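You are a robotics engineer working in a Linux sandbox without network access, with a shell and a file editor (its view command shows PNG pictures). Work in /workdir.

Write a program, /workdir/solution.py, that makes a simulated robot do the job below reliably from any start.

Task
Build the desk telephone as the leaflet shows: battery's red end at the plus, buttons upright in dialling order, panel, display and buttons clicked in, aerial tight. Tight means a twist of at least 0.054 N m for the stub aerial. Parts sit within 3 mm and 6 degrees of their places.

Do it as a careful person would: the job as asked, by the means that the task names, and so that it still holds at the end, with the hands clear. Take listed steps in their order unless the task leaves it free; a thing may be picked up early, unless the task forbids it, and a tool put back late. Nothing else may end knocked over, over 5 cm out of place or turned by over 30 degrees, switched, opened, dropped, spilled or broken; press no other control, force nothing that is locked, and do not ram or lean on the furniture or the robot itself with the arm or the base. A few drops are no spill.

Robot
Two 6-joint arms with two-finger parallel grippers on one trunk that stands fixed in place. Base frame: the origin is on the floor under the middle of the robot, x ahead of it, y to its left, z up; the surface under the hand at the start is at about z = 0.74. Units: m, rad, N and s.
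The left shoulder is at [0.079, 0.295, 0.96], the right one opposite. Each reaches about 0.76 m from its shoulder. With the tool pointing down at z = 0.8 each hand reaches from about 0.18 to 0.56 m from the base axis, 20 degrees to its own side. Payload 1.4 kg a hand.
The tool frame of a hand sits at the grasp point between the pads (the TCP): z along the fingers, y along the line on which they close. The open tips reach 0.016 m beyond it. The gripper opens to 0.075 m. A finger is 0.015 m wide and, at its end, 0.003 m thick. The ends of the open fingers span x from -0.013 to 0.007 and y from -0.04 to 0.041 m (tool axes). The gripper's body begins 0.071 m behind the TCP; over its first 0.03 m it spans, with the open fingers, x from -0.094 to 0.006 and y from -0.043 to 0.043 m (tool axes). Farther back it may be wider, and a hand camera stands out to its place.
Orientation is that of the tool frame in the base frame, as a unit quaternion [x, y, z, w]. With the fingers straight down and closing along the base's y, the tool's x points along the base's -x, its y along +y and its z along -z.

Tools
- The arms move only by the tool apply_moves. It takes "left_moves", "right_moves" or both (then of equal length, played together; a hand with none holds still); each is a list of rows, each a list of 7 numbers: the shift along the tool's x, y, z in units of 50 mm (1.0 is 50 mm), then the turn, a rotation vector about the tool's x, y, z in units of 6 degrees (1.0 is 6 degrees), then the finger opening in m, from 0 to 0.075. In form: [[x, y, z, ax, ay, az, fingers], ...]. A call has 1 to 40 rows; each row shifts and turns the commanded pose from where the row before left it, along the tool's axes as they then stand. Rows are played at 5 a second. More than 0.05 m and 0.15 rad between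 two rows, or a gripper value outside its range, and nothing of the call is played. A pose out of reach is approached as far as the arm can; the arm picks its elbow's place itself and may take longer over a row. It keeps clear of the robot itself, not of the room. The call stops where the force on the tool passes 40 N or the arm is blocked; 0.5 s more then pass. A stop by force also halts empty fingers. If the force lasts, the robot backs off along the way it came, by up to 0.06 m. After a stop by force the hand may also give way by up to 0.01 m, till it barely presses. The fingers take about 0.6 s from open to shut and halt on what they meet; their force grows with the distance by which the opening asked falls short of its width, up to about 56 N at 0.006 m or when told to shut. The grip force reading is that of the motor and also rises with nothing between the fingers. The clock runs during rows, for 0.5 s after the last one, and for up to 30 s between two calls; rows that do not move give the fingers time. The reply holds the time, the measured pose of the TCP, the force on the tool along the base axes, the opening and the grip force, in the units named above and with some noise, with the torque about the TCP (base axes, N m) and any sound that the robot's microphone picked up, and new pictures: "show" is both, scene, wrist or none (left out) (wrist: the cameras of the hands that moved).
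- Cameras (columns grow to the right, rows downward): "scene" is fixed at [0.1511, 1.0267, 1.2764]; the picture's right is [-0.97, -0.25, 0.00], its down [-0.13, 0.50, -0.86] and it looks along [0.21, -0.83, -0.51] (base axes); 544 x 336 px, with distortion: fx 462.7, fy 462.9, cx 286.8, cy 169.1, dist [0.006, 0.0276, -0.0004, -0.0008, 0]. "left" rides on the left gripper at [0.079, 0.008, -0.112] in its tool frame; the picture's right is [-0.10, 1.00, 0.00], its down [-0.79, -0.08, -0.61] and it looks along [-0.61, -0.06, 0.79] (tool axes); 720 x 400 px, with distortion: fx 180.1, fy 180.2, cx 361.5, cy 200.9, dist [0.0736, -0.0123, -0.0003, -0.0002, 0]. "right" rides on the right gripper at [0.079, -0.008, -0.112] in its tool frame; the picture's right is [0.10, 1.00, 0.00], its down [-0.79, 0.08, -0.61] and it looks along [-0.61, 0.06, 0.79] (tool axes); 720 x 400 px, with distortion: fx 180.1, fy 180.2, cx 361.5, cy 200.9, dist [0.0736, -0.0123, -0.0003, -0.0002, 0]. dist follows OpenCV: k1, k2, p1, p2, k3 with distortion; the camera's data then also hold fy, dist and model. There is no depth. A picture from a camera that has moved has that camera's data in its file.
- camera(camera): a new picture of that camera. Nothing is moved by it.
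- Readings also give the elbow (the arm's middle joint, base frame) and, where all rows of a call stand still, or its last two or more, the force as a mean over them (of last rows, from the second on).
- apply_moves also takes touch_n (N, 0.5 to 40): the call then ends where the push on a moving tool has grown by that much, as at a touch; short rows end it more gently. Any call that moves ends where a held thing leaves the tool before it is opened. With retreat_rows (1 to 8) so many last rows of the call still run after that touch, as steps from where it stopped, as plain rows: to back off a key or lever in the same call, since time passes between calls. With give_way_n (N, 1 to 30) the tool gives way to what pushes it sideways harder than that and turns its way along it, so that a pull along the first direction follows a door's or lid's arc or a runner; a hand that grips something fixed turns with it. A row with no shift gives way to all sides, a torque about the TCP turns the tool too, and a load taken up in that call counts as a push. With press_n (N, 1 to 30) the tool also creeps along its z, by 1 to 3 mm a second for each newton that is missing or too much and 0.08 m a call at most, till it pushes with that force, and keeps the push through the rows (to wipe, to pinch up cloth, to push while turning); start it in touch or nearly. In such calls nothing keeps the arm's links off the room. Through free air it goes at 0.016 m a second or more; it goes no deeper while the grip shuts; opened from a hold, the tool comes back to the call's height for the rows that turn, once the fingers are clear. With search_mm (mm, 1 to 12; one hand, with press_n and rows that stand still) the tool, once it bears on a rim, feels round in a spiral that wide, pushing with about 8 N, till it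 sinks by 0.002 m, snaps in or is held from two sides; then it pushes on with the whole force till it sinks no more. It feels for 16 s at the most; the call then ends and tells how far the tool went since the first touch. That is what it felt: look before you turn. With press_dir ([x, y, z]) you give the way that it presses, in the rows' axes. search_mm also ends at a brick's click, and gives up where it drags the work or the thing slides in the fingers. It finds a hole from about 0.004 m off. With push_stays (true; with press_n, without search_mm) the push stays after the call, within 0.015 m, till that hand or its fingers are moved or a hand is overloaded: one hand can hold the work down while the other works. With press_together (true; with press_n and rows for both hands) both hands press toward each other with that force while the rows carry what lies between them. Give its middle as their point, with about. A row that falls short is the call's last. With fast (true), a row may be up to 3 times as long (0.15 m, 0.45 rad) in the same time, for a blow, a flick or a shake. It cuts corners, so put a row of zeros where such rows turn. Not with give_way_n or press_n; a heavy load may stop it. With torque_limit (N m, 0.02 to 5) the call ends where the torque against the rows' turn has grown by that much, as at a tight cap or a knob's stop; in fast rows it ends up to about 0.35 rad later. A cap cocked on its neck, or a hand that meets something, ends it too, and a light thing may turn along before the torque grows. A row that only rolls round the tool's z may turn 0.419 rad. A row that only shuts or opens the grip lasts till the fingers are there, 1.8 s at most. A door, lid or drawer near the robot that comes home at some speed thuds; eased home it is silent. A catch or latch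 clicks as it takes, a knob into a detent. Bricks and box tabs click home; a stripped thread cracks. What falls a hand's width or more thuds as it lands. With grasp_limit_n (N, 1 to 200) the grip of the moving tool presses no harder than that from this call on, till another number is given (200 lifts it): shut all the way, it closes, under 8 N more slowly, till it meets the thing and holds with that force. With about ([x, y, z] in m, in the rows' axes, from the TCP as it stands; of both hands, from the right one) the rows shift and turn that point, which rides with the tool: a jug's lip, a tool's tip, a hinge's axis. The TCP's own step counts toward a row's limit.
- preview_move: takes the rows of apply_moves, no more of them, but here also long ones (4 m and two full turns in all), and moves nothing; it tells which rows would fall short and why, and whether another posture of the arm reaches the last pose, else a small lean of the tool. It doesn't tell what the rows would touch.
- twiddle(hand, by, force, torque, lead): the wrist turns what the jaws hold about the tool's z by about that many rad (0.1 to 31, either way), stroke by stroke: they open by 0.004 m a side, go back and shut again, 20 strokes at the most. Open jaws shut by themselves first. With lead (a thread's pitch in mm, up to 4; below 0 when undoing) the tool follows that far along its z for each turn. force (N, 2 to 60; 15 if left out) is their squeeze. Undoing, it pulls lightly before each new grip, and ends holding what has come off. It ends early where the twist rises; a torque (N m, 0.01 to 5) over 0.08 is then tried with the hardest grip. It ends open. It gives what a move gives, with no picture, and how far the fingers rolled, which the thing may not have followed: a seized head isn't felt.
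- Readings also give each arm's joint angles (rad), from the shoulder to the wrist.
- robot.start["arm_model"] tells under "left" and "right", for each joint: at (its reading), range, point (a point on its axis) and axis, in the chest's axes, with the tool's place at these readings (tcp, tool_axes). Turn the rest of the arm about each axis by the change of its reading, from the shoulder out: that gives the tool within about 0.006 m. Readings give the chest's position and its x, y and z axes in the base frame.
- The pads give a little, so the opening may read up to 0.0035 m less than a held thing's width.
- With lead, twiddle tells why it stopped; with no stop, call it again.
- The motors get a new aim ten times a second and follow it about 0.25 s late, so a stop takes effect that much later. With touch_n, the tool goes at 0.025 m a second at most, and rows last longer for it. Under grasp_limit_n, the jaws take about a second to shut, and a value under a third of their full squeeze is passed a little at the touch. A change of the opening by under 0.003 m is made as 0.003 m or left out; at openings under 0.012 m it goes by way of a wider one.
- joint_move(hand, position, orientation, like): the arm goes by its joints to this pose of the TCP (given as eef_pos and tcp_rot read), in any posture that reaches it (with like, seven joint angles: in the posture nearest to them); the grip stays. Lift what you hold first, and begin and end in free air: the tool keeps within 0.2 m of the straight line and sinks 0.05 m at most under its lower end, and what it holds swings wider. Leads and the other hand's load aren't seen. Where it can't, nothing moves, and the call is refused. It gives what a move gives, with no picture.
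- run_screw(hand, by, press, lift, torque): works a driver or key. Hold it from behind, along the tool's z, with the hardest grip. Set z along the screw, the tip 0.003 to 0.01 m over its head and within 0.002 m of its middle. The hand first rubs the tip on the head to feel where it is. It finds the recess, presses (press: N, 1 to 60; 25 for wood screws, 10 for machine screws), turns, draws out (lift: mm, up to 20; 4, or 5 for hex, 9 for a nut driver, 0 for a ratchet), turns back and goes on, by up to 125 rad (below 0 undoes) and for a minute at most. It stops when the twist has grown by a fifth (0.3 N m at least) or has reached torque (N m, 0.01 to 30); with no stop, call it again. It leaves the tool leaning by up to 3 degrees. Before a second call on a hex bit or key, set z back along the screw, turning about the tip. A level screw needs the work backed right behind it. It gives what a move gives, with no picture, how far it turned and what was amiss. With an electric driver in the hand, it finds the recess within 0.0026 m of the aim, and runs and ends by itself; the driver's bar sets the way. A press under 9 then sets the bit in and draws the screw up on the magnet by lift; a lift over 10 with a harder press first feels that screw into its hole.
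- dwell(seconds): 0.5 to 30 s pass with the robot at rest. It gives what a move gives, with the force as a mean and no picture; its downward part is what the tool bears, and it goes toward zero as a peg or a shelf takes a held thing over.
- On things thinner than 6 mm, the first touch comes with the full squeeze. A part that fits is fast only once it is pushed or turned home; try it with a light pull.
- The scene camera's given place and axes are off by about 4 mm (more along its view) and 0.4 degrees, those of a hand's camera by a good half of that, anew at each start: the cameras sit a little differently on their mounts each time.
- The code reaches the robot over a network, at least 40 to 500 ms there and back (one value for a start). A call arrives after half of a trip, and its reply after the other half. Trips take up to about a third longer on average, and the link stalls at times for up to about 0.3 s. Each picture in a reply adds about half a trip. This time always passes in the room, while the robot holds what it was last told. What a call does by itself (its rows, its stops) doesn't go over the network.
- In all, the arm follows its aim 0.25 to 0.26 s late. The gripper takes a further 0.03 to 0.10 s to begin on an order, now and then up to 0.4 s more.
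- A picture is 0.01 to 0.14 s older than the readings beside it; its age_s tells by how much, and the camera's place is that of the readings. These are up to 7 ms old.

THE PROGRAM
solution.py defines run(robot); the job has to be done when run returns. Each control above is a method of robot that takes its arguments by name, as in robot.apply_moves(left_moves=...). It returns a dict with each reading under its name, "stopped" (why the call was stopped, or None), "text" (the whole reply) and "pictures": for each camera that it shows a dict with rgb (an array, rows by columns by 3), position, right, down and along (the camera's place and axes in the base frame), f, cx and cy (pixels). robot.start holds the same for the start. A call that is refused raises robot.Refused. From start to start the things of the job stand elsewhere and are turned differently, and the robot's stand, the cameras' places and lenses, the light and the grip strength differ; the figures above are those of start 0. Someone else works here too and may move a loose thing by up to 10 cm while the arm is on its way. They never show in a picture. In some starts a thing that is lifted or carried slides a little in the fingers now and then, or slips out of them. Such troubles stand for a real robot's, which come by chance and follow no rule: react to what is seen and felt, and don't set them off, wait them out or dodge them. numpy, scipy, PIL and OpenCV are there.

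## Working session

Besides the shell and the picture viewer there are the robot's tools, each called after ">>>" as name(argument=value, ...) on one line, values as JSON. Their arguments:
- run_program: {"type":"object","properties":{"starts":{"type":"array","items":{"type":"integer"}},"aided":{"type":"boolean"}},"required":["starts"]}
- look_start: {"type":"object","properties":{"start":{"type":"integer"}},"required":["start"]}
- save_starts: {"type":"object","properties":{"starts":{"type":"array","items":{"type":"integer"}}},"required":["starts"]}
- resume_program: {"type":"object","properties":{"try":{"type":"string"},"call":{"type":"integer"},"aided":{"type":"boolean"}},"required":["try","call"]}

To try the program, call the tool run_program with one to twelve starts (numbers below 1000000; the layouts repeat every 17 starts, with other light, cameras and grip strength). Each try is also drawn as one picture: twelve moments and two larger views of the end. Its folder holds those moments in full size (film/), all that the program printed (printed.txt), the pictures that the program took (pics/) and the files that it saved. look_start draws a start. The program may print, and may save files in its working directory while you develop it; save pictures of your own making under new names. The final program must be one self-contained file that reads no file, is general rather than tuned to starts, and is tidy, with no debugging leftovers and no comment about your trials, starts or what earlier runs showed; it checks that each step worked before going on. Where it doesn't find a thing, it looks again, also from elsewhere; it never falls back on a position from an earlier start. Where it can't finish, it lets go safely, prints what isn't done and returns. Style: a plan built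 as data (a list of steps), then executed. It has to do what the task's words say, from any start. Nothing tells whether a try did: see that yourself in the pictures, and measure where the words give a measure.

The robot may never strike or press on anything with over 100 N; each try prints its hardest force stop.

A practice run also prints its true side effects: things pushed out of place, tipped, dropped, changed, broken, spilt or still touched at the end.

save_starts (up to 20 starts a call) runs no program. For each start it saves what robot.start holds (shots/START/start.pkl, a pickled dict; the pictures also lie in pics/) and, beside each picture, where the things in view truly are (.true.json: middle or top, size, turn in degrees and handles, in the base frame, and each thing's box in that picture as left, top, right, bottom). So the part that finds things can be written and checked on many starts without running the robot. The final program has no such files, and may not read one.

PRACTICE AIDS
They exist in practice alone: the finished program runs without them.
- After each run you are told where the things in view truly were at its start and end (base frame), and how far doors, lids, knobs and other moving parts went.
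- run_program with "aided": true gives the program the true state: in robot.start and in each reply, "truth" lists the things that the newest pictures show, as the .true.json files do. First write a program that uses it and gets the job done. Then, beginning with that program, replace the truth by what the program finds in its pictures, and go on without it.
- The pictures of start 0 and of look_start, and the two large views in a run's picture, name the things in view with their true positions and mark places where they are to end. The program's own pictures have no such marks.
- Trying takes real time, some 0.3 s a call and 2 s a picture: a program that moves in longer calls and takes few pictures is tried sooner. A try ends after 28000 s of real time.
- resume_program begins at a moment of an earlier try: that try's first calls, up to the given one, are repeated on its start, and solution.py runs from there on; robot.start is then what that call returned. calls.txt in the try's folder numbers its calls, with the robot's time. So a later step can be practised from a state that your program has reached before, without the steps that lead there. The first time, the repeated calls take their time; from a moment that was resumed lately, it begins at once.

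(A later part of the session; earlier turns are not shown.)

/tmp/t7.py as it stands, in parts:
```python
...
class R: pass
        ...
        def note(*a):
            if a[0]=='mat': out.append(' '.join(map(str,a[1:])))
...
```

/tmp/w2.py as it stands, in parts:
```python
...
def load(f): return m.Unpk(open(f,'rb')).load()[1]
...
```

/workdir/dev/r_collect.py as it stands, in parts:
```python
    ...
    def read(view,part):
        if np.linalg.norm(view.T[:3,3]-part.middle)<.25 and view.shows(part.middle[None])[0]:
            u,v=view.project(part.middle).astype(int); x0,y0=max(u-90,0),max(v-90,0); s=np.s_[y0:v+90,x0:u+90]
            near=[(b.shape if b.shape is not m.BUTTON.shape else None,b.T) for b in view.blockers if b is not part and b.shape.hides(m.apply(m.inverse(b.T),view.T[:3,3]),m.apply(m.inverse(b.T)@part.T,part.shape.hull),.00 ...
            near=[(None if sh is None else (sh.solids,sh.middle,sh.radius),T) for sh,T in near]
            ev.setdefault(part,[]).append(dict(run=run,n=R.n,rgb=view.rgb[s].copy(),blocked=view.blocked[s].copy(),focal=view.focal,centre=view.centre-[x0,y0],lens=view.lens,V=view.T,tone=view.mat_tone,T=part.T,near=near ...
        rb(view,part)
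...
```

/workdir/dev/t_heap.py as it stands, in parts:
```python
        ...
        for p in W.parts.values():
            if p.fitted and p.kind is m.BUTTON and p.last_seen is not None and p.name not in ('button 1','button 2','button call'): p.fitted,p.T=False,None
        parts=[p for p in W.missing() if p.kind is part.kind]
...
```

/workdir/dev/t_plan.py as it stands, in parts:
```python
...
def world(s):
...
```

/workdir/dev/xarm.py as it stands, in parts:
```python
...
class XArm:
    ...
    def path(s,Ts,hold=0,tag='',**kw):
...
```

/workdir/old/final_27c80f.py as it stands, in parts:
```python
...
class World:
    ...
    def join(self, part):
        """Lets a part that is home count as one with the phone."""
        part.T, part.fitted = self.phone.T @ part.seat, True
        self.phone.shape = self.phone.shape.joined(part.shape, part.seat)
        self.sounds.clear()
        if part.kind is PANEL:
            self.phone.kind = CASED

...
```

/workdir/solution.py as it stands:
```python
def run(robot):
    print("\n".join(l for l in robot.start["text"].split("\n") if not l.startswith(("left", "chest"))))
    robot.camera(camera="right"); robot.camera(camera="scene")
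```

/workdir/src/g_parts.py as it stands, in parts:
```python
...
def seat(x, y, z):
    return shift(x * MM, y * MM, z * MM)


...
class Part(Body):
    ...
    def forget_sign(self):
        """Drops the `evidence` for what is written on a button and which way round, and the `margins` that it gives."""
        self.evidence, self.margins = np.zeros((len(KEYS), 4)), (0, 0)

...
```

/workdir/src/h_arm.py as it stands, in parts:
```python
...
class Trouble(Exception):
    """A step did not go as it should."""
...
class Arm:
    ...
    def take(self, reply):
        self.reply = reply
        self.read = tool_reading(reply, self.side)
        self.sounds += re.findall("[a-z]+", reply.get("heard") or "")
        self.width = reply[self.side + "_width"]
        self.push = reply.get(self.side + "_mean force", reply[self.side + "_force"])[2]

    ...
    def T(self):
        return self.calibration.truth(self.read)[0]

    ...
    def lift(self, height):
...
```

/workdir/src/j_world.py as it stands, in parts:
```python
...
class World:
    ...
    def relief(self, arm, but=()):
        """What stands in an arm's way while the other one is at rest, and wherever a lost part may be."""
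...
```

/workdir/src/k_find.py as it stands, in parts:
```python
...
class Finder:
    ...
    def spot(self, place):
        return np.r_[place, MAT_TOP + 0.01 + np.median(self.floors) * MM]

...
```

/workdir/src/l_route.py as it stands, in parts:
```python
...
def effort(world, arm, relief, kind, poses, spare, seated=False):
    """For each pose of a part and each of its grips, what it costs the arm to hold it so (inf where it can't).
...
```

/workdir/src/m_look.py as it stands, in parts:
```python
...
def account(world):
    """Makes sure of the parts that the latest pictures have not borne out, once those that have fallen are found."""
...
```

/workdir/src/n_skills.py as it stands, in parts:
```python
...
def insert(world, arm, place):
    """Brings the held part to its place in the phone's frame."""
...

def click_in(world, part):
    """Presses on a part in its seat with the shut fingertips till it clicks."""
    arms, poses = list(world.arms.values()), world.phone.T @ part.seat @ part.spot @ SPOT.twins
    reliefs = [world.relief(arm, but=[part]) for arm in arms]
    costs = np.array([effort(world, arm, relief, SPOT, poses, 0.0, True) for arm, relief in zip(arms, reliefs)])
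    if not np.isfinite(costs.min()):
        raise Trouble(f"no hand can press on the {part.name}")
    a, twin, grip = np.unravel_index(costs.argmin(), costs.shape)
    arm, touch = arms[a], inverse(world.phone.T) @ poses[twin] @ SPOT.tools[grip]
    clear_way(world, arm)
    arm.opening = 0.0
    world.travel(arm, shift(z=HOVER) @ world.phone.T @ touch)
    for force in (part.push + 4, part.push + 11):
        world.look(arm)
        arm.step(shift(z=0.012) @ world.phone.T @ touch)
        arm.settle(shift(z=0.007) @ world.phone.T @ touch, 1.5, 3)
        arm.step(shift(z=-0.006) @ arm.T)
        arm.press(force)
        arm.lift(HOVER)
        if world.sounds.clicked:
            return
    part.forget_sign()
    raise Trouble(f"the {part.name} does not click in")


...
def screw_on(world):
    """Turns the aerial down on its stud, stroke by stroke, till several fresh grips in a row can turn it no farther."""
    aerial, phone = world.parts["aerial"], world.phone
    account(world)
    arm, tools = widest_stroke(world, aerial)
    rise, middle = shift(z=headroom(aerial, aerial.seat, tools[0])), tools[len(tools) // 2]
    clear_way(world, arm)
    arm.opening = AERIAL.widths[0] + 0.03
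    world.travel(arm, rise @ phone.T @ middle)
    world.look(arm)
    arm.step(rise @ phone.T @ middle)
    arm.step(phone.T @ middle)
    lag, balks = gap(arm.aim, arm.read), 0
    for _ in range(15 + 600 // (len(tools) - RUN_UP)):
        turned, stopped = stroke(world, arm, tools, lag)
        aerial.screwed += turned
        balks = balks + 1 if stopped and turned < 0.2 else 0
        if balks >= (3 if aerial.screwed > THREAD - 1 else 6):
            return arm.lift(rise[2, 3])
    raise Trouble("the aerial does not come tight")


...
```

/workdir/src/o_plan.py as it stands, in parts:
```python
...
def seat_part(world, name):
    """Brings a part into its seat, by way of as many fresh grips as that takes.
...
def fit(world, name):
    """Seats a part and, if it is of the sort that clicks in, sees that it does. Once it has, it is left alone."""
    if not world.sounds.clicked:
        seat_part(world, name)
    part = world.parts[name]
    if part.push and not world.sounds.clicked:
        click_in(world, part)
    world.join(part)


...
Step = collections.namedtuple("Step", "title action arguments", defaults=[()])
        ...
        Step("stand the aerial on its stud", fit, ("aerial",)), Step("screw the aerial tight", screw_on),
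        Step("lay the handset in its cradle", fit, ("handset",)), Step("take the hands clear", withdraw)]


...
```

>>> resume_program(try="059_start181", call=766, aided=true)

```text
start 181: the program ran to its end; ended at 1473 s after 2 calls; force stops 0; side effects: dp aerial is still touched; picture: runs/076_start181/film.png
truly, at the start (base frame, m): telephone base middle [0.415, 0.03, 0.758], turned -90.0 degrees; phone cell pack middle [0.382, 0.407, 0.752], turned -17.0 degrees; round loudspeaker middle [0.275, 0.406, 0.753], turned -179.0 degrees; main circuit board middle [0.548, -0.175, 0.759], turned -90.0 degrees; cordless handset middle [0.509, 0.404, 0.764], turned 8.0 degrees; keypad panel middle [0.373, 0.236, 0.758], turned -93.0 degrees; display unit middle [0.519, -0.308, 0.755], turned -144.0 degrees; number one button middle [0.308, -0.286, 0.754], turned -94.0 degrees; number two button middle [0.432, -0.178, 0.753], turned -5.0 degrees; number three button middle [0.29, -0.184, 0.753], turned 8.0 degrees; number four button middle [0.412, -0.286, 0.754], turned -89.0 degrees; number five button middle [0.36, -0.182, 0.754], turned -97.0 degrees; number six button middle [0.49, -0.157, 0.753], turned -173.0 degrees; call button middle [0.354, -0.105, 0.753], turned -111.0 degrees; number seven button middle [0.396, -0.213, 0.753], turned 159.0 degrees; number eight button middle [0.262, -0.103, 0.753], turned 153.0 degrees
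truly, at the end (base frame, m): telephone base middle [0.385, 0.027, 0.758], turned -120.0 degrees; cordless handset middle [0.509, 0.404, 0.764], turned 8.0 degrees; keypad panel middle [0.371, 0.001, 0.778], turned -119.0 degrees; display unit middle [0.43, -0.016, 0.789], turned -120.0 degrees; number one button middle [0.408, 0.038, 0.782], turned -120.0 degrees; number two button middle [0.392, 0.01, 0.781], turned -120.0 degrees; number three button middle [0.376, -0.018, 0.782], turned -120.0 degrees; number four button middle [0.384, 0.051, 0.781], turned -120.0 degrees; number five button middle [0.368, 0.023, 0.781], turned -120.0 degrees; number six button middle [0.351, -0.004, 0.783], turned -120.0 degrees; call button middle [0.36, -0.046, 0.781], turned -120.0 degrees; number seven button middle [0.361, 0.065, 0.781], turned -119.0 degrees; number eight button middle [0.345, 0.037, 0.781], turned -120.0 degrees; number nine button middle [0.329, 0.009, 0.781], turned -120.0 degrees; star button middle [0.337, 0.078, 0.781], turned -120.0 degrees; number zero button middle [0.321, 0.05, 0.781], turned -119.0 degrees
t: 1473.1
right_eef_pos: [0.4115, -0.0803, 0.8332]
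right_tcp_rot: [0.373, 0.928, 0.016, -0.01]
right_force: [4.7, 2.7, 3.8]
right_wrist_torque: [-0.39, 0.17, 0.01]
right_width: 0.012
right_grip_force: 58.1
right_joint angles: [0.445, 0.696, 0.0, 1.482, 0.953, 1.534, 1.21]
right_elbow: [0.231, -0.219, 1.1629]
right joints allow a turn about the tool's z of: [0.698, -3.316]
```

```bash
cd /workdir; cp old/final_27c80f.py solution.py; cat > /tmp/strokes.py <<'E'
import pickle,glob,re,os,numpy as np
rows=[];sn=[]
for f in sorted(glob.glob('runs/*/rec.pkl')):
    if int(f.split('/')[1][:3])<33: continue
    try: start,log=pickle.load(open(f,'rb'))
    except Exception: continue
    F=[]
    for k,(name,kw,r) in enumerate(log):
        if 'torque_limit' in kw:
            side='left' if 'left_moves' in kw else 'right'
            F.append([*r[side+'_force'],*r[side+'_wrist_torque'],len(kw[side+'_moves']),bool(r['stopped'])])
    heard=[r['heard'] for _,_,r in log if r.get('heard')]
    words=re.findall('[a-z]+',' '.join(heard))
    if F:
        F=np.array(F,float); rows.append(F)
        print(f.split('/')[1],len(F),'fz max %.1f min %.1f'%(F[:,2].max(),F[:,2].min()),'lat %.1f'%np.hypot(F[:,0],F[:,1]).max(),'M %.2f'%np.hypot(F[:,3],F[:,4]).max(),'net snaps',words.count('snap')-words.count('pop'),{h for h in heard if h not in('snap','pop','thud')})
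A=np.vstack(rows); print(len(A),np.percentile(A[:,2],[1,10,50,90,99]),np.percentile(np.hypot(A[:,3],A[:,4]),[10,50,90,99]))
E
python /tmp/strokes.py
```

```text
033_start109 15 fz max 4.0 min -1.1 lat 7.4 M 0.35 net snaps 15 set()
033_start111 17 fz max 5.3 min -0.7 lat 8.6 M 0.62 net snaps 15 set()
033_start113 15 fz max 5.6 min -0.7 lat 6.3 M 0.51 net snaps 15 set()
034_start115 15 fz max 2.5 min -3.0 lat 5.2 M 0.26 net snaps 15 set()
034_start116 15 fz max 5.7 min 0.0 lat 4.8 M 0.40 net snaps 15 set()
034_start117 15 fz max 3.8 min -2.1 lat 7.5 M 0.38 net snaps 15 set()
034_start118 15 fz max 4.0 min -0.9 lat 5.4 M 0.33 net snaps 15 set()
034_start120 15 fz max 4.9 min -1.8 lat 6.2 M 0.47 net snaps 15 set()
034_start121 15 fz max 2.7 min -1.5 lat 5.6 M 0.33 net snaps 15 set()
035_start122 15 fz max 5.3 min -0.8 lat 6.4 M 0.30 net snaps 15 set()
035_start124 15 fz max 1.6 min -1.7 lat 7.9 M 0.31 net snaps 15 set()
035_start126 15 fz max 4.2 min -0.3 lat 6.5 M 0.44 net snaps 15 set()
035_start127 15 fz max 3.0 min -2.3 lat 5.9 M 0.27 net snaps 15 set()
035_start128 15 fz max 5.5 min 0.3 lat 4.1 M 0.40 net snaps 15 set()
035_start129 15 fz max 8.8 min 0.2 lat 5.9 M 0.53 net snaps 15 set()
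038_start130 15 fz max 5.4 min -0.3 lat 6.7 M 0.55 net snaps 15 set()
038_start132 15 fz max 2.3 min -2.1 lat 4.5 M 0.22 net snaps 15 set()
038_start133 15 fz max 4.8 min -4.1 lat 5.1 M 0.46 net snaps 15 set()
038_start134 15 fz max 5.2 min -0.3 lat 6.9 M 0.31 net snaps 15 set()
038_start135 15 fz max 5.0 min -0.3 lat 6.0 M 0.26 net snaps 15 set()
039_start136 15 fz max 3.7 min -4.3 lat 9.0 M 0.35 net snaps 15 set()
039_start137 15 fz max 4.1 min -1.1 lat 6.9 M 0.38 net snaps 15 set()
039_start140 15 fz max 3.5 min -0.9 lat 5.0 M 0.31 net snaps 15 set()
039_start142 15 fz max 5.3 min -0.2 lat 4.7 M 0.51 net snaps 15 set()
039_start148 15 fz max 3.7 min -0.3 lat 5.5 M 0.40 net snaps 15 set()
039_start165 15 fz max 3.3 min -0.7 lat 5.0 M 0.29 net snaps 15 set()
040_start138 15 fz max 2.4 min -3.0 lat 5.1 M 0.38 net snaps 15 set()
040_start139 15 fz max 3.7 min -3.0 lat 7.2 M 0.30 net snaps 15 set()
040_start141 15 fz max 5.0 min -2.9 lat 8.2 M 0.34 net snaps 15 set()
040_start143 15 fz max 3.3 min -1.0 lat 7.2 M 0.46 net snaps 15 set()
040_start144 15 fz max 4.1 min -3.0 lat 6.1 M 0.35 net snaps 15 set()
040_start145 15 fz max 6.3 min -1.3 lat 8.2 M 0.50 net snaps 15 set()
041_start146 15 fz max 4.5 min -0.1 lat 5.4 M 0.34 net snaps 15 set()
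041_start147 15 fz max 5.3 min -4.1 lat 6.9 M 0.59 net snaps 15 set()
041_start149 15 fz max 2.7 min -1.7 lat 5.4 M 0.35 net snaps 15 set()
041_start150 15 fz max 4.0 min -1.9 lat 3.9 M 0.30 net snaps 15 set()
041_start151 15 fz max 3.5 min -1.9 lat 7.0 M 0.35 net snaps 15 set()
041_start152 15 fz max 3.3 min -0.7 lat 6.1 M 0.48 net snaps 15 set()
043_start19 15 fz max 3.2 min -1.7 lat 5.7 M 0.30 net snaps 15 set()
043_start22 15 fz max 3.2 min -4.0 lat 8.0 M 0.27 net snaps 15 set()
043_start25 15 fz max 4.4 min -1.4 lat 5.9 M 0.38 net snaps 15 set()
043_start28 15 fz max 6.0 min -0.9 lat 6.5 M 0.51 net snaps 15 set()
043_start31 15 fz max 5.2 min -0.3 lat 4.7 M 0.39 net snaps 15 set()
046_start17 15 fz max 4.6 min -0.6 lat 5.6 M 0.41 net snaps 15 set()
046_start18 15 fz max 4.1 min -0.5 lat 8.0 M 0.54 net snaps 15 set()
046_start21 15 fz max 3.2 min -0.6 lat 5.1 M 0.53 net snaps 15 set()
046_start29 15 fz max 3.5 min -0.9 lat 6.3 M 0.40 net snaps 15 set()
054_start153 15 fz max 6.1 min -2.0 lat 8.1 M 0.38 net snaps 15 set()
054_start154 15 fz max 4.2 min -2.0 lat 5.5 M 0.45 net snaps 15 set()
054_start155 15 fz max 2.4 min -2.0 lat 4.8 M 0.32 net snaps 15 set()
054_start156 15 fz max 3.6 min -2.8 lat 7.2 M 0.38 net snaps 15 set()
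054_start157 15 fz max 5.2 min -0.9 lat 4.7 M 0.49 net snaps 15 set()
054_start166 15 fz max 2.3 min -1.7 lat 4.9 M 0.31 net snaps 15 set()
056_start18 15 fz max 4.7 min -1.7 lat 6.5 M 0.51 net snaps 15 set()
056_start20 15 fz max 4.3 min -2.2 lat 6.5 M 0.38 net snaps 15 set()
056_start23 15 fz max 6.8 min 0.1 lat 6.6 M 0.29 net snaps 15 set()
056_start25 15 fz max 6.2 min -1.2 lat 5.8 M 0.28 net snaps 15 set()
056_start28 15 fz max 4.3 min -0.2 lat 7.4 M 0.51 net snaps 15 set()
872 [-2.9   -0.8    1.3    3.8    5.629] [0.04472136 0.15811388 0.37786211 0.52326017]
```

```bash
cd /workdir; sed -n 20,112p src/j_world.py; grep -n "^KEYS" -A3 src/*.py; grep -n "def spot_shape" -A8 src/*.py; grep -n "def effort" -A48 src/l_route.py; grep -n "def account" -A32 src/m_look.py
```

```text
    axis, slant = np.argmax(abs(T[2, :3])), {AERIAL.shape: 2.5 * DEG, SPEAKER.shape: 34 * DEG}.get(shape)
    upward = T[:3, axis] * np.sign(T[2, axis])
    if slant and abs(T[2, 2] + slant / 2) < 0.62:
        upward = unit(UP - T[2, 2] * T[:3, 2]) - np.tan(slant) * T[:3, 2]
    turn = rotation(unit(np.cross(upward, UP)) * angle_between(upward, UP) * DEG) @ T[:3, :3]
    return grounded(shape, pose(apply(T, shape.middle) - turn @ shape.middle, turn))


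class World:
    """The mat, the parts and the arms, all in a frame that is tied to the mat."""

    def __init__(self, robot):
        self.robot, self.sounds = robot, Sounds()
        self.arms = {side: Arm(robot, side, self.sounds) for side in ("left", "right")}
        self.parts = all_parts()
        self.phone = self.parts["base"]
        self.mat = Body(MAT, WORKSPACE)
        self.fixtures = []
        self.random = np.random.default_rng(0)
        self.daring = 0  # by how many steps the margins for grips and for sightings are cut

    @property
    def strictness(self):
        return 1 - 0.15 * self.daring

    def find_mat(self):
        """Finds the mat in a picture that a hand has of it from high above, if need be from another place."""
        for ahead, arm in itertools.product((0.0, 0.05, -0.05), self.arms.values()):
            if ahead or arm.reply is not self.robot.start:
                arm.command([shift(x=ahead) @ arm.aim], 3, show="wrist")
            picture = arm.reply["pictures"][arm.side]
            view, self.mat.T = View(picture), WORKSPACE
            view.blocked = gripper_mask(view, arm.read, arm.width)
            self.mat.T = shift(*-overlap(view, self.mat, spread([120, 120, 1], 0.1))[:2]) @ self.mat.T
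            for _ in range(2):
                located = self.locate(arm, picture, arm.read, False)
                self.mat.T = shift(*(view.T - located.T)[:2, 3]) @ self.mat.T
            support = adjust([located], [self.mat], (1,))[0][0]
            note('mat', arm.side, self.mat.T[:2, 3], '%.2f' % support)  #D
            if support > 0.8 * BORNE_OUT:
                return
        raise Trouble("can't find the mat")

    def find_fingers(self, arm, views):
        """Learns how the hand's camera sits on the gripper, from pictures of the open fingers."""
        views = [view.from_hand(arm.mount) for view in views]
        trials = [Body(gripper(round(OPEN / MM)), shift(*guess * MM), spread(3, 0.25))
                  for guess in grid(*[(-4, 0, 4)] * 3)]
        supports = [adjust(views, [trial], (4, 3, 2, 1.5, 1), believed={trial: np.eye(4)})[0][0] for trial in trials]
        fingers = trials[np.argmax(supports)]
        arm.mount = inverse(fingers.T) @ arm.mount
        arm.calibration.move_tool(fingers.T)

    def lying(self, but=()):
        """The parts that are known to lie on the table."""
        held = [arm.held for arm in self.arms.values()]
        return [part for part in self.parts.values()
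                if part.T is not None and not part.fitted and part not in held and part not in but]

    def other(self, arm):
        return self.arms["left" if arm.side == "right" else "right"]

    def join(self, part):
        """Lets a part that is home count as one with the phone."""
        part.T, part.fitted = self.phone.T @ part.seat, True
        self.phone.shape = self.phone.shape.joined(part.shape, part.seat)
        self.sounds.clear()
        if part.kind is PANEL:
            self.phone.kind = CASED

    def missing(self):
        return [part for part in self.parts.values() if part.T is None]

    def relief(self, arm, but=()):
        """What stands in an arm's way while the other one is at rest, and wherever a lost part may be."""
        columns = [apply(RESTS[self.other(arm).side], hand_points(75)[1] * 1.3) + UP] if arm else []
        for part in self.missing():
            if part.last_seen is not None:
                outline = circle(*part.last_seen[:2], 0.11 + part.shape.radius)
                floor = np.clip(part.last_seen[2] - part.shape.middle[2], MAT_TOP, MAT_TOP + 0.04)
                columns.append(np.c_[outline, np.full(len(outline), floor + max(0.02, part.shape.high[2]))])
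        return Relief(self.mat, self.lying(but) + self.fixtures, columns)

    def locate(self, arm, picture, read, learn=True):
        """Works out from the mat and the parts where a hand's picture was taken, and lets the arm learn from that."""
        view = View(picture)
        view.source = arm, picture, read
        tool, doubt = arm.calibration.truth(read)
        expected = view.T = tool @ arm.mount
        A = lever(tool, view.T)
        view.blocked = gripper_mask(view, tool, arm.width)
        view.blockers = self.lying() + ([Body(arm.held.shape, tool @ arm.hold)] if arm.held else [])
        view.doubt = 4 * A @ doubt @ A.T + spread(2, 0.3)
src/g_parts.py:6:KEYS = {name: (-50 + 32 * column, 14 - 27 * row)
src/g_parts.py-7-        for row, names in enumerate([["1", "2", "3", "call"], "456", "789", "*0#"])
src/g_parts.py-8-        for column, name in enumerate(names)}
src/g_parts.py-9-
src/g_parts.py:129:def spot_shape():
src/g_parts.py-130-    shape = Shape()
src/g_parts.py-131-    shape.box(-1, 1, -1, 1, -1, 0)
src/g_parts.py-132-    return shape.done()
src/g_parts.py-133-
src/g_parts.py-134-
src/g_parts.py-135-def seat(x, y, z):
src/g_parts.py-136-    return shift(x * MM, y * MM, z * MM)
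src/g_parts.py-137-
14:def effort(world, arm, relief, kind, poses, spare, seated=False):
15-    """For each pose of a part and each of its grips, what it costs the arm to hold it so (inf where it can't).
16-
17-    The fingers are taken to stand `spare` (m) wider than the part.
18-    """
19-    tools = poses[:, None] @ kind.tools
20-    lean = np.degrees(np.arccos(np.clip(-tools[..., 2, 2], -1, 1)))
21-    steepest = (2 if kind is AERIAL else 32) if seated else (60 if kind is AERIAL or kind.stages else 46)
22-    steepest, costs = steepest + 4 * world.daring * (steepest > 2), np.full(lean.shape, np.inf)
23-    rise = shift(z=0.055 / (1 + world.daring) if kind is AERIAL and seated else HOVER)
24-    level = abs(tools[..., 2, 1]) < 0.4 + 0.1 * world.daring
25-    for width in np.unique(kind.widths):
26-        index = np.nonzero((lean < steepest) & level & (kind.widths == width))
27-        q, room = arm.calibration.postures(tools[index])
28-        room += 0.04 * world.daring
29-        index, q, room = tuple(i[room > 0.02] for i in index), q[room > 0.02], room[room > 0.02]
30-        if len(q):
31-            room = np.minimum(room, arm.calibration.postures(rise @ tools[index])[1] + 0.04 * world.daring)
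32-            free = relief.clearance(arm, tools[index], q, min(OPEN, width + spare)) + 0.0015 * world.daring
33-            cost = ((1.0 if seated else 0.4) * (lean[index] / 40) ** 2 + 8 * np.maximum(0, 0.25 - room) ** 2
34-                    + 0.3 * np.maximum(0, 1 - free / 0.004) + kind.costs[index[1]])
35-            costs[index] = np.where((room > 0.01) & (free > (-0.001 if seated else 0.0005)), cost, np.inf)
36-    return costs
37-
38-
39-def makeshift(part):
40-    """A kind whose grips close on a level line round a part as it now lies, whatever they meet there."""
41-    points, ways = apply(part.T, np.r_[part.shape.points, part.shape.bulk]), []
42-    for yaw, pitch, along, rise in grid(range(0, 360, 15), (-25, 0, 25), (-0.012, 0, 0.012), (-0.003, 0.002, 0.007)):
43-        tool = flat_pose(*part.middle + rise * UP, yaw) @ spin("y", 180 - pitch) @ shift(along, 0, -TIP)
44-        x, y, z = apply(inverse(tool), points).T
45-        pinched = y[(abs(x) < 0.009) & (z < TIP)]
46-        if len(pinched) and np.ptp(pinched) < 0.064 and z[abs(x) < 0.009].min() < TIP - 0.005:
47-            ways.append((inverse(part.T) @ tool @ shift(y=(pinched.min() + pinched.max()) / 2),
48-                         np.ceil(np.ptp(pinched) / 0.003) * 0.003, 15 * np.ptp(pinched) + 30 * (abs(along) + rise)))
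49-    return Kind(part.shape, ways)
50-
51-
52-def free_places(world, relief, part):
53-    """Poses on the mat where the part can be set down: as it lies now, or on a side that is nearer to upright."""
54-    shape = part.shape
55-    now = laid_flat(shape, part.T)
56-    sides = [laid_flat(shape, T) for T in (np.eye(4), spin("x", 90), spin("x", -90))]
57-    stages = [grounded(shape, spin("y", degrees)) for degrees in part.kind.stages]
58-    sides = [now] * int(now[2, 2] < 0.5) + (stages or sides[:3 if now[2, 2] < -0.5 else 1])
59-    step, turn = (0.025, 20) if stages or part.kind in (BUTTON, AERIAL, SPEAKER) else (0.015, 15)
60-    spots = grid(np.arange(-0.15, 0.1, step), np.arange(-0.405, 0.41, step)) + world.mat.T[:2, 3]
61-    turns = np.array([spin("z", yaw) for yaw in range(0, 360, turn)])
62-    poses = (np.array([shift(x, y, MAT_TOP) for x, y in spots])[:, None] @ turns).reshape(-1, 4, 4)
156:def account(world):
157-    """Makes sure of the parts that the latest pictures have not borne out, once those that have fallen are found."""
158-    for _ in range(6):
159-        for part in world.lying():
160-            if part.misses and not (part is world.phone and any(other.fallen for other in world.missing())):
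161-                near = part.middle
162-                view = look_at(world, near[None], enough=1.1 if part.shape.radius < 0.05 else 0.8)
163-                support = world.refit(part, [view]) * painted(part, [view]) ** 0.5 if view else 0.0
164-                note(' check', part.name, '%.2f' % support, (part.middle - near) / MM)  #D
165-                part.misses = 0
166-                if support < 0.45 * world.strictness:
167-                    part.lose(near)
168-        if not world.missing():
169-            return
170-        seek(world)
171-
172-
173-def study(world, name):
174-    """Reads the loose buttons till it is clear which one has that name and which way it lies, as far as they show."""
175-    views = collections.defaultdict(list)
176-    while True:
177-        name_buttons(world)
178-        doubtful = [part for part in world.lying() if part.kind is BUTTON and part.margins[1] < CERTAIN]
179-        if world.parts[name] not in doubtful:
180-            return
181-        faces = [(part, part.T @ flip) for part in doubtful for flip in FLIPS[:1 if part.margins[0] > CERTAIN else 3:2]]
182-        faces = [(part, T) for part, T in faces if T[2, 2] > -0.5]
183-        waiting = [(part, T) for part, T in faces if len(views[part, tuple(T[:3, 2].round())]) < 2]
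184-        if not waiting:
185-            return
186-        part, top = max(waiting, key=lambda face: (face[0].name == name, face[0].margins[0]))
187-        tried, tops = views[part, tuple(top[:3, 2].round())], np.array([top] + [T for _, T in faces])
188-        view = look_at(world, tops[:, :3, 3] + 0.017 * tops[:, :3, 2], tops[:, :3, 2], np.r_[3, np.ones(len(faces))],
```

```bash
cd /workdir; cat > /tmp/probe_load.py <<'E'
import numpy as np
def run(robot):
    def state():
        seen = {t["name"]: t for t in robot.camera(camera="scene").get("truth", [])}
        return [seen[n]["foot_top_z"] for n in ("telephone base", "keypad panel") if n in seen]
    def go(row, n, label, back=True):
        for k in range(n):
            r = robot.apply_moves(right_moves=[[*row, 0.0]] + [[0]*7]*2)
            if r.get("heard") or k == n - 1:
                print(label, k + 1, r.get("heard"), r["right_force"], r["right_wrist_torque"], r["right_grip_force"], state())
            if r.get("heard"): return True
        if back: robot.apply_moves(right_moves=[[*(-np.array(row)).tolist(), 0.0]] * n + [[0]*7]*2)
    if LIMIT:
        robot.apply_moves(right_moves=[[0]*6+[0.03]]*4)
        r = robot.apply_moves(right_moves=[[0]*7]*7, grasp_limit_n=LIMIT); print(r["right_width"], r["right_grip_force"])
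    go([0,0,0.02,0,0,0], 5, "down", False)
    for label, row, n in TESTS:
        if go(row, n, label): break
TESTS = [("ay+", [0,0,0,0,1/6,0], 5), ("ay-", [0,0,0,0,-1/6,0], 5), ("ax+", [0,0,0,1/6,0,0], 5), ("ax-", [0,0,0,-1/6,0,0], 5), ("y-", [0,-0.02,0,0,0,0], 8), ("y+", [0,0.02,0,0,0,0], 8)]
E
(cat /tmp/probe_load.py; echo "LIMIT = 0") > solution.py
```

```text
(no output)
```

>>> resume_program(try="059_start181", call=787, aided=true)

```text
start 181: the program ran to its end; ended at 1582 s after 54 calls; force stops 0; side effects: dp aerial is still touched; picture: runs/077_start181/film.png
truly, at the start (base frame, m): telephone base middle [0.415, 0.03, 0.758], turned -90.0 degrees; phone cell pack middle [0.382, 0.407, 0.752], turned -17.0 degrees; round loudspeaker middle [0.275, 0.406, 0.753], turned -179.0 degrees; main circuit board middle [0.548, -0.175, 0.759], turned -90.0 degrees; cordless handset middle [0.509, 0.404, 0.764], turned 8.0 degrees; keypad panel middle [0.373, 0.236, 0.758], turned -93.0 degrees; display unit middle [0.519, -0.308, 0.755], turned -144.0 degrees; number one button middle [0.308, -0.286, 0.754], turned -94.0 degrees; number two button middle [0.432, -0.178, 0.753], turned -5.0 degrees; number three button middle [0.29, -0.184, 0.753], turned 8.0 degrees; number four button middle [0.412, -0.286, 0.754], turned -89.0 degrees; number five button middle [0.36, -0.182, 0.754], turned -97.0 degrees; number six button middle [0.49, -0.157, 0.753], turned -173.0 degrees; call button middle [0.354, -0.105, 0.753], turned -111.0 degrees; number seven button middle [0.396, -0.213, 0.753], turned 159.0 degrees; number eight button middle [0.262, -0.103, 0.753], turned 153.0 degrees
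truly, at the end (base frame, m): telephone base middle [0.386, 0.025, 0.758], turned -119.0 degrees; cordless handset middle [0.509, 0.404, 0.764], turned 8.0 degrees; keypad panel middle [0.372, 0.0, 0.778], turned -119.0 degrees; display unit middle [0.431, -0.017, 0.789], turned -119.0 degrees; number one button middle [0.409, 0.037, 0.782], turned -119.0 degrees; number two button middle [0.393, 0.009, 0.781], turned -119.0 degrees; number three button middle [0.378, -0.02, 0.782], turned -119.0 degrees; number four button middle [0.385, 0.05, 0.781], turned -119.0 degrees; number five button middle [0.369, 0.022, 0.781], turned -119.0 degrees; number six button middle [0.352, -0.006, 0.783], turned -119.0 degrees; call button middle [0.362, -0.048, 0.781], turned -119.0 degrees; number seven button middle [0.361, 0.063, 0.781], turned -118.0 degrees; number eight button middle [0.346, 0.035, 0.781], turned -119.0 degrees; number nine button middle [0.33, 0.006, 0.781], turned -119.0 degrees; star button middle [0.337, 0.076, 0.781], turned -119.0 degrees; number zero button middle [0.322, 0.047, 0.781], turned -118.0 degrees
down 5 None [3.9, 3.0, 12.3] [0.09, 0.1, 0.02] 58.0 [[0.746, 0.77], [0.766, 0.79]]
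ay+ 5 None [-4.6, -2.5, 6.8] [0.19, -0.2, 0.03] 58.0 [[0.746, 0.77], [0.766, 0.79]]
ay- 5 None [3.7, 2.8, 12.1] [-0.05, 0.3, -0.01] 58.1 [[0.746, 0.77], [0.766, 0.79]]
ax+ 5 None [5.9, 0.5, 10.5] [0.68, 0.9, 0.08] 57.7 [[0.746, 0.77], [0.766, 0.79]]
ax- 5 None [-4.2, 0.4, 5.5] [-0.47, -0.36, -0.03] 57.3 [[0.746, 0.775], [0.765, 0.795]]
y- 8 None [-6.1, 1.4, 6.8] [-0.19, -0.31, 0.06] 57.8 [[0.746, 0.771], [0.765, 0.791]]
y+ 8 None [6.9, -0.1, 8.3] [0.3, 0.39, 0.01] 57.8 [[0.746, 0.77], [0.766, 0.79]]
```

```bash
cd /workdir; cat > solution.py <<'E'
def run(robot):
    for k in range(10):
        r = robot.apply_moves(right_moves=[[0, 0, 0, 0, 0, 2.5 / 6, 0.0]] * 4)
        seen = {t["name"]: t for t in robot.camera(camera="scene").get("truth", [])}
        print(k, r.get("heard"), r["right_eef_pos"], r["right_force"], r["right_wrist_torque"], r["right_width"], [seen[n]["foot_top_z"] for n in ("telephone base", "keypad panel") if n in seen])
    robot.camera(camera="right")
E
```

```text
(no output)
```

>>> resume_program(try="059_start181", call=787, aided=true)

```text
start 181: the program ran to its end; ended at 1534 s after 21 calls; force stops 0; side effects: dp aerial is still touched; picture: runs/078_start181/film.png
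truly, at the start (base frame, m): telephone base middle [0.415, 0.03, 0.758], turned -90.0 degrees; phone cell pack middle [0.382, 0.407, 0.752], turned -17.0 degrees; round loudspeaker middle [0.275, 0.406, 0.753], turned -179.0 degrees; main circuit board middle [0.548, -0.175, 0.759], turned -90.0 degrees; cordless handset middle [0.509, 0.404, 0.764], turned 8.0 degrees; keypad panel middle [0.373, 0.236, 0.758], turned -93.0 degrees; display unit middle [0.519, -0.308, 0.755], turned -144.0 degrees; number one button middle [0.308, -0.286, 0.754], turned -94.0 degrees; number two button middle [0.432, -0.178, 0.753], turned -5.0 degrees; number three button middle [0.29, -0.184, 0.753], turned 8.0 degrees; number four button middle [0.412, -0.286, 0.754], turned -89.0 degrees; number five button middle [0.36, -0.182, 0.754], turned -97.0 degrees; number six button middle [0.49, -0.157, 0.753], turned -173.0 degrees; call button middle [0.354, -0.105, 0.753], turned -111.0 degrees; number seven button middle [0.396, -0.213, 0.753], turned 159.0 degrees; number eight button middle [0.262, -0.103, 0.753], turned 153.0 degrees
truly, at the end (base frame, m): telephone base middle [0.386, 0.025, 0.758], turned -119.0 degrees; cordless handset middle [0.509, 0.404, 0.764], turned 8.0 degrees; keypad panel middle [0.372, 0.0, 0.778], turned -119.0 degrees; display unit middle [0.432, -0.016, 0.789], turned -119.0 degrees; number one button middle [0.409, 0.037, 0.782], turned -119.0 degrees; number two button middle [0.393, 0.009, 0.781], turned -119.0 degrees; number three button middle [0.378, -0.019, 0.782], turned -119.0 degrees; number four button middle [0.385, 0.05, 0.781], turned -119.0 degrees; number five button middle [0.369, 0.022, 0.781], turned -119.0 degrees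; number six button middle [0.353, -0.005, 0.783], turned -119.0 degrees; call button middle [0.362, -0.047, 0.781], turned -119.0 degrees; number seven button middle [0.361, 0.063, 0.781], turned -118.0 degrees; number eight button middle [0.346, 0.035, 0.781], turned -119.0 degrees; number nine button middle [0.33, 0.007, 0.781], turned -119.0 degrees; star button middle [0.338, 0.076, 0.781], turned -119.0 degrees; number zero button middle [0.322, 0.048, 0.781], turned -119.0 degrees
0 None [0.4155, -0.0787, 0.8341] [-2.1, -1.3, 2.3] [-0.21, 0.15, 0.07] 0.012 [[0.746, 0.77], [0.766, 0.79]]
1 None [0.4155, -0.0782, 0.8346] [4.6, 2.0, 5.0] [0.08, 0.05, 0.08] 0.012 [[0.746, 0.77], [0.766, 0.79]]
2 None [0.4159, -0.0789, 0.8346] [2.1, -0.3, 4.1] [0.09, -0.17, 0.02] 0.012 [[0.746, 0.77], [0.766, 0.79]]
3 None [0.4154, -0.0793, 0.835] [6.3, 2.0, 5.9] [-0.22, 0.23, 0.02] 0.012 [[0.746, 0.77], [0.766, 0.79]]
4 None [0.4158, -0.0796, 0.835] [5.1, 1.7, 5.9] [-0.08, -0.14, 0.05] 0.012 [[0.746, 0.77], [0.766, 0.79]]
5 None [0.4155, -0.0796, 0.8352] [0.3, -0.6, 3.2] [-0.02, -0.03, 0.01] 0.012 [[0.746, 0.77], [0.766, 0.79]]
6 None [0.415, -0.08, 0.8351] [4.9, 2.0, 8.0] [-0.29, 0.23, 0.01] 0.012 [[0.746, 0.77], [0.766, 0.79]]
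7 None [0.415, -0.0803, 0.8353] [3.7, 0.9, 7.4] [-0.17, 0.01, 0.06] 0.012 [[0.746, 0.77], [0.766, 0.79]]
8 None [0.4145, -0.0804, 0.8353] [1.4, 0.6, 5.8] [-0.16, 0.03, 0.05] 0.012 [[0.746, 0.77], [0.766, 0.79]]
9 None [0.414, -0.0804, 0.8351] [3.4, 0.4, 6.2] [-0.13, -0.06, 0.05] 0.012 [[0.746, 0.77], [0.766, 0.79]]
```

```bash
cd /workdir; cp old/final_27c80f.py solution.py; grep -n "robot\.\w*(" src/*.py | cut -c1-160; sed -n 14,28p src/h_arm.py; grep -n "def settle" -A22 src/h_arm.py; grep -n "def lift" -A12 src/h_arm.py; grep -n "def clear_way" -A16 src/*.py; cat dev/at_trouble.py; cat dev/resume.sh; cat dev/state.py; head -30 src/a_geo.py
```

```text
src/h_arm.py:118:            self.take(self.robot.apply_moves(**{self.side + "_moves": rows[first:first + 40]}, **options))
    """A move was stopped on its way."""


class Sounds(list):
    """The words for what has been heard since a part was last taken up."""

    @property
    def clicked(self):
        return self.count("snap") + self.count("click") > self.count("pop")


def tool_reading(reply, side):
    return pose(reply[side + "_eef_pos"], Rotation.from_quat(reply[side + "_tcp_rot"]).as_matrix())


170:    def settle(self, T, within=1.0, turn=1.0, point=(0, 0, TIP), tries=6):
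171-        """Corrects till a point of the tool is `within` so many mm of where it is at T, and the tool within `turn`
172-        degrees. Returns whether it got there."""
173-        for attempt in range(tries + 1):
174-            error = self.error(T, point)
175-            askew = np.linalg.norm(gap(T, self.T)[3:]) > turn * DEG and attempt < tries / 2
176-            if not askew and np.linalg.norm(error * [1, 1, 0.5]) < within * MM * (1 + 0.1 * attempt):
177-                return True
178-            if attempt < tries:
179-                sideways = unit(np.cross(UP, self.T[:3, 3] - self.chain.points[0]))
180-                held_back = (error - sideways * (sideways @ error)) * (0.4 if np.linalg.norm(error) < 0.004 else 0)
181-                self.step(shift(*-held_back) @ (T if askew else shift(*error) @ self.T), 0.008)
182-                if self.push > 12:
183-                    raise Trouble(f"the {self.side} hand came down on something")
184-        return False
185-
186-    def press(self, force):
187-        """Pushes down in steps, up to that force or till something clicks."""
188-        start, depth = self.aim, 0.0
189-        downward = gap(self.calibration.reading(shift(z=-0.01) @ self.T), self.read) / 0.01
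190-        while not self.sounds.clicked and self.push < force - 1 and depth < 0.035:
191-            depth += np.clip((force - self.push) / 3000, 0.0015, 0.004)
192-            self.command([nudge(start, downward * depth)], 3)
157:    def lift(self, height):
158-        goal = self.calibration.reading(self.within_reach(shift(z=height) @ self.T))
159-        try:
160-            self.command([goal])
161-        except Halted:
162-            if self.held or "left the tool" not in str(self.reply["stopped"]):
163-                raise
164-            self.command([goal])
165-
166-    def error(self, T, point):
167-        """By how much a point of the tool has still to move to be where it is at T."""
168-        return apply(T, point) - apply(self.T, point)
169-
src/m_look.py:13:def clear_way(world, arm):
src/m_look.py-14-    """Sends the other arm to its rest."""
src/m_look.py-15-    other = world.other(arm)
src/m_look.py-16-    if np.linalg.norm(other.T[:3, 3] - RESTS[other.side][:3, 3]) > 0.04:
src/m_look.py-17-        world.travel(other, RESTS[other.side])
src/m_look.py-18-
src/m_look.py-19-
src/m_look.py-20-def viewpoint(world, arm, ahead, sideways, height, yaw, pitch):
src/m_look.py-21-    """The tool's pose for a look at the mat, drawn toward the shoulder as far as the reach demands."""
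src/m_look.py-22-    wanted = flat_pose(*(world.mat.T[:2, 3] + [ahead, sideways]), height, yaw) @ spin("y", 180 - pitch)
src/m_look.py-23-    homeward = np.r_[0.33, arm.chain.points[0, 1], height] - wanted[:3, 3]
src/m_look.py-24-    poses = np.array([shift(*share * homeward) @ wanted for share in np.linspace(0, 1, 21)])
src/m_look.py-25-    q, room = arm.calibration.postures(poses)
src/m_look.py-26-    free = world.relief(arm).clearance(arm, poses, q, OPEN, False)
src/m_look.py-27-    return poses[np.argmax((room > 0.1) & (free > 0.02))]
src/m_look.py-28-
src/m_look.py-29-
"at_trouble.py RUN title n: /tmp/state.py holding the world at the first recovery from call n on"
import sys; sys.path.insert(0,'/workdir/dev')
from state import *
import base64
run,title,stop=sys.argv[1:4]
d=rundir(run); m,W=state(run,title,module(d)); m.note=lambda *a:None
class Stop(BaseException): pass
rec=m.recover
step=[s for s in m.PLAN if title in s.title][0]
def recover(world):
    if world.robot.n>=int(stop):
        f=io.BytesIO(); m.Pk(f).dump((step.title,world))
        open(sys.argv[4],'w').write('STATE = %r\nSTEPS = 1\ndef prepare(world): recover(world)\n'%base64.b85encode(zlib.compress(f.getvalue())))
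        print('saved at',world.robot.n); raise Stop
    return rec(world)
m.recover=recover
try: m._carry_out(W,step)
except Stop: pass
#!/bin/bash
# resume.sh RUN 'step title part' [steps] [extra.py]: a build that goes on from that step's saved state; prints the call
cd /workdir
python - "$@" <<'P'
import sys,pickle,base64,glob
d=sorted(glob.glob(f'/workdir/runs/{sys.argv[1]}*'))[0]; S=pickle.load(open(d+'/states.pkl','rb'))
n=[k for k,v in S.items() if sys.argv[2] in v[0]][0]
open('/tmp/state.py','w').write('STATE = %r\nSTEPS = %s\n'%(base64.b85encode(S[n][1]),sys.argv[3] if len(sys.argv)>3 else 99)); print(d,'call',n,S[n][0],len(S[n][1]))
P
dev/mk.sh /tmp/state.py ${@:4}
"state(run, title): the World at a step's start, under the present code"
import sys; sys.path.insert(0,'/workdir/dev')
from replay import *
import zlib
def state(run,title,m=None):
    m=m or module('/workdir'); d=rundir(run); S=pickle.load(open(d+'/states.pkl','rb'))
    n=[k for k,v in S.items() if title in v[0]][0]
    F=Fake(d); F.k=n; R=m.Rec(F); R.n=n
    t,W=m.Unpk(io.BytesIO(zlib.decompress(S[n][1]))).load()
    for name,fresh in m.all_parts().items():
        for k,v in vars(fresh).items():
            if k in ('seat','depth','spot') or not hasattr(W.parts[name],k): setattr(W.parts[name],k,v)
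    m.note=lambda *a: print(*a)
    return m,W
"""Builds the desk telephone from its parts on the mat.

The hands' cameras find each part by fitting its edges to their pictures. The same pictures tell where the arms truly
are and how a held part sits in the fingers. `PLAN`, at the end, lists the steps; each one checks its own result and is
tried anew after trouble.
"""
import collections
import copy
import functools
import itertools
import re

import cv2
import numpy as np
from scipy import fft
from scipy.linalg import block_diag
from scipy.ndimage import minimum
from scipy.optimize import differential_evolution, linear_sum_assignment
from scipy.spatial import ConvexHull
from scipy.spatial.transform import Rotation

MM = 0.001
DEG = np.pi / 180
UP = np.array([0.0, 0.0, 1.0])


# ---------------------------------------------------------------- poses (4 x 4 matrices)

def unit(v):
    return v / (np.linalg.norm(v, axis=-1, keepdims=True) + 1e-12)
```

```bash
cd /workdir; python - <<'E'
def sub(path, old, new):
    s = open(path).read(); assert s.count(old) == 1, (path, old); open(path, 'w').write(s.replace(old, new))
sub('src/h_arm.py', '''    """The words for what has been heard since a part was last taken up."""

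    @property
    def clicked(self):
        return self.count("snap") + self.count("click") > self.count("pop")
''', '''    """Each latch that has been heard to take (1) or to give (-1) since a part was last taken up, and how many parts are
    `latched` in all."""

    meanings = {"snap": 1, "click": 1, "pop": -1}
    latched = 0

    def hear(self, words):
        changes = [self.meanings[word] for word in re.findall("[a-z]+", words) if word in self.meanings]
        self.extend(changes)
        self.latched += sum(changes)

    @property
    def clicked(self):
        return sum(self) > 0

    @property
    def popped(self):
        return -1 in self
''')
sub('src/h_arm.py', '''        self.sounds += re.findall("[a-z]+", reply.get("heard") or "")
''', '''        self.sounds.hear(reply.get("heard") or "")
''')
sub('src/j_world.py', '''    def other(self, arm):
''', '''    def latching(self):
        """The fitted parts of the sort that clicks in."""
        return [part for part in self.parts.values() if part.fitted and part.push]

    def other(self, arm):
''')
sub('src/n_skills.py', '''def click_in(world, part):
    """Presses on a part in its seat with the shut fingertips till it clicks."""
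    arms, poses = list(world.arms.values()), world.phone.T @ part.seat @ part.spot @ SPOT.twins
''', '''def press_on(world, part):
    """Presses on a part in its seat with the shut fingertips, but no longer than till something clicks.

    Once buttons stand in the middle of the panel, it is pressed by way of one of them.
    """
    latched, button = world.sounds.latched, world.parts["button 2"]
    touched = button if part.kind is PANEL and button.fitted else part
    arms, poses = list(world.arms.values()), world.phone.T @ touched.seat @ touched.spot @ SPOT.twins
''')
sub('src/n_skills.py', '''        arm.lift(HOVER)
        if world.sounds.clicked:
            return
    part.forget_sign()
    raise Trouble(f"the {part.name} does not click in")
''', '''        note('   pressed', part.name, arm.side, force, arm.push, world.sounds, world.sounds.latched)  #D
        arm.lift(HOVER)
        if world.sounds.latched > latched:
            return


def click_in(world, part):
    """Presses on a part till it clicks, and on the fitted ones too if one of them may have come loose instead."""
    for suspect in [part] + world.latching() * world.sounds.popped:
        press_on(world, suspect)
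        if world.sounds.clicked:
            return
    part.forget_sign()
    raise Trouble(f"the {part.name} does not click in")


def secure(world):
    """Presses on one fitted part after another till as many have clicked again as were heard to come loose."""
    parts = world.latching()
    world.sounds.clear()
    for part in parts:
        if world.sounds.latched < len(parts):
            account(world)
            press_on(world, part)
            world.sounds.clear()
    if world.sounds.latched < len(parts):
        raise Trouble("a part that has come loose does not click in again")
''')
sub('src/n_skills.py', '''    aerial, phone = world.parts["aerial"], world.phone
    account(world)
''', '''    aerial, phone = world.parts["aerial"], world.phone
    if world.sounds.popped:
        secure(world)
    account(world)
''')
sub('src/n_skills.py', '''        balks = balks + 1 if stopped and turned < 0.2 else 0
''', '''        if world.sounds.popped and not world.daring:
            arm.lift(rise[2, 3])
            raise Trouble("a part has come loose")
        balks = balks + 1 if stopped and turned < 0.2 else 0
''')
sub('src/o_plan.py', '''    if not world.sounds.clicked:
        seat_part(world, name)
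''', '''    if not (world.parts[name].push and world.sounds.clicked):
        seat_part(world, name)
''')
sub('src/o_plan.py', '''        Step("lay the handset in its cradle", fit, ("handset",)), Step("take the hands clear", withdraw)]
''', '''        Step("lay the handset in its cradle", fit, ("handset",)), Step("see that all is still clicked in", secure),
        Step("take the hands clear", withdraw)]
''')
E
export OMP_NUM_THREADS=1 OPENBLAS_NUM_THREADS=1; dev/mk.sh; cat > /tmp/t_press.py <<'E'
import sys,glob; sys.path.insert(0,'/workdir/dev')
from state import *
m=None
for d in sorted(glob.glob('/workdir/runs/05[46]_*'))+sorted(glob.glob('/workdir/runs/04[136]_*'))[:8]:
    run=d.split('/')[-1]
    try: m,W=state(run,'hands clear',m)
    except Exception as e: print(run,'-',repr(e)[:60]); continue
    out=[]
    reliefs=[W.relief(a) for a in W.arms.values()]
    for p in W.latching():
        t=W.parts['button 2'] if p.kind is m.PANEL else p
        poses=W.phone.T@t.seat@t.spot@m.SPOT.twins
        out.append(min(m.effort(W,a,r,m.SPOT,poses,0.0,True).min() for a,r in zip(W.arms.values(),reliefs)))
    print(run,np.round(out,2), W.latching()[0].name)
E
timeout 500 python /tmp/t_press.py 2>&1 | tail -30
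```

```text
054_start153 [0.3 0.3 0.3 0.3 0.3 0.3 0.3 0.3 0.3 0.3 0.3 0.3 0.3 0.3 0.3] panel
054_start154 [0.31 0.32 0.31 0.31 0.31 0.31 0.31 0.31 0.31 0.31 0.31 0.31 0.31 0.31 0.31] panel
054_start155 [0.3  0.31 0.3  0.3  0.3  0.3  0.3  0.3  0.3  0.3  0.3  0.3  0.3  0.3  0.3 ] panel
054_start156 [0.3  0.31 0.3  0.3  0.3  0.3  0.3  0.3  0.3  0.3  0.3  0.3  0.3  0.3  0.3 ] panel
054_start157 [0.3  0.31 0.3  0.3  0.3  0.3  0.3  0.3  0.3  0.3  0.3  0.3  0.3  0.3  0.3 ] panel
054_start166 [0.3  0.31 0.3  0.3  0.3  0.3  0.3  0.3  0.3  0.3  0.3  0.3  0.3  0.3  0.3 ] panel
056_start18 [0.3  0.31 0.3  0.3  0.3  0.3  0.3  0.3  0.3  0.3  0.3  0.3  0.3  0.3  0.3 ] panel
056_start20 [0.3 0.3 0.3 0.3 0.3 0.3 0.3 0.3 0.3 0.3 0.3 0.3 0.3 0.3 0.3] panel
056_start23 [0.3 0.3 0.3 0.3 0.3 0.3 0.3 0.3 0.3 0.3 0.3 0.3 0.3 0.3 0.3] panel
056_start25 [0.3  0.3  0.3  0.3  0.3  0.3  0.31 0.3  0.3  0.32 0.3  0.3  0.3  0.3  0.3 ] panel
056_start28 [0.3 0.3 0.3 0.3 0.3 0.3 0.3 0.3 0.3 0.3 0.3 0.3 0.3 0.3 0.3] panel
Traceback (most recent call last):
  File "/tmp/t_press.py", line 14, in <module>
    print(run,np.round(out,2), W.latching()[0].name)
                               ~~~~~~~~~~~~^^^
IndexError: list index out of range
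```

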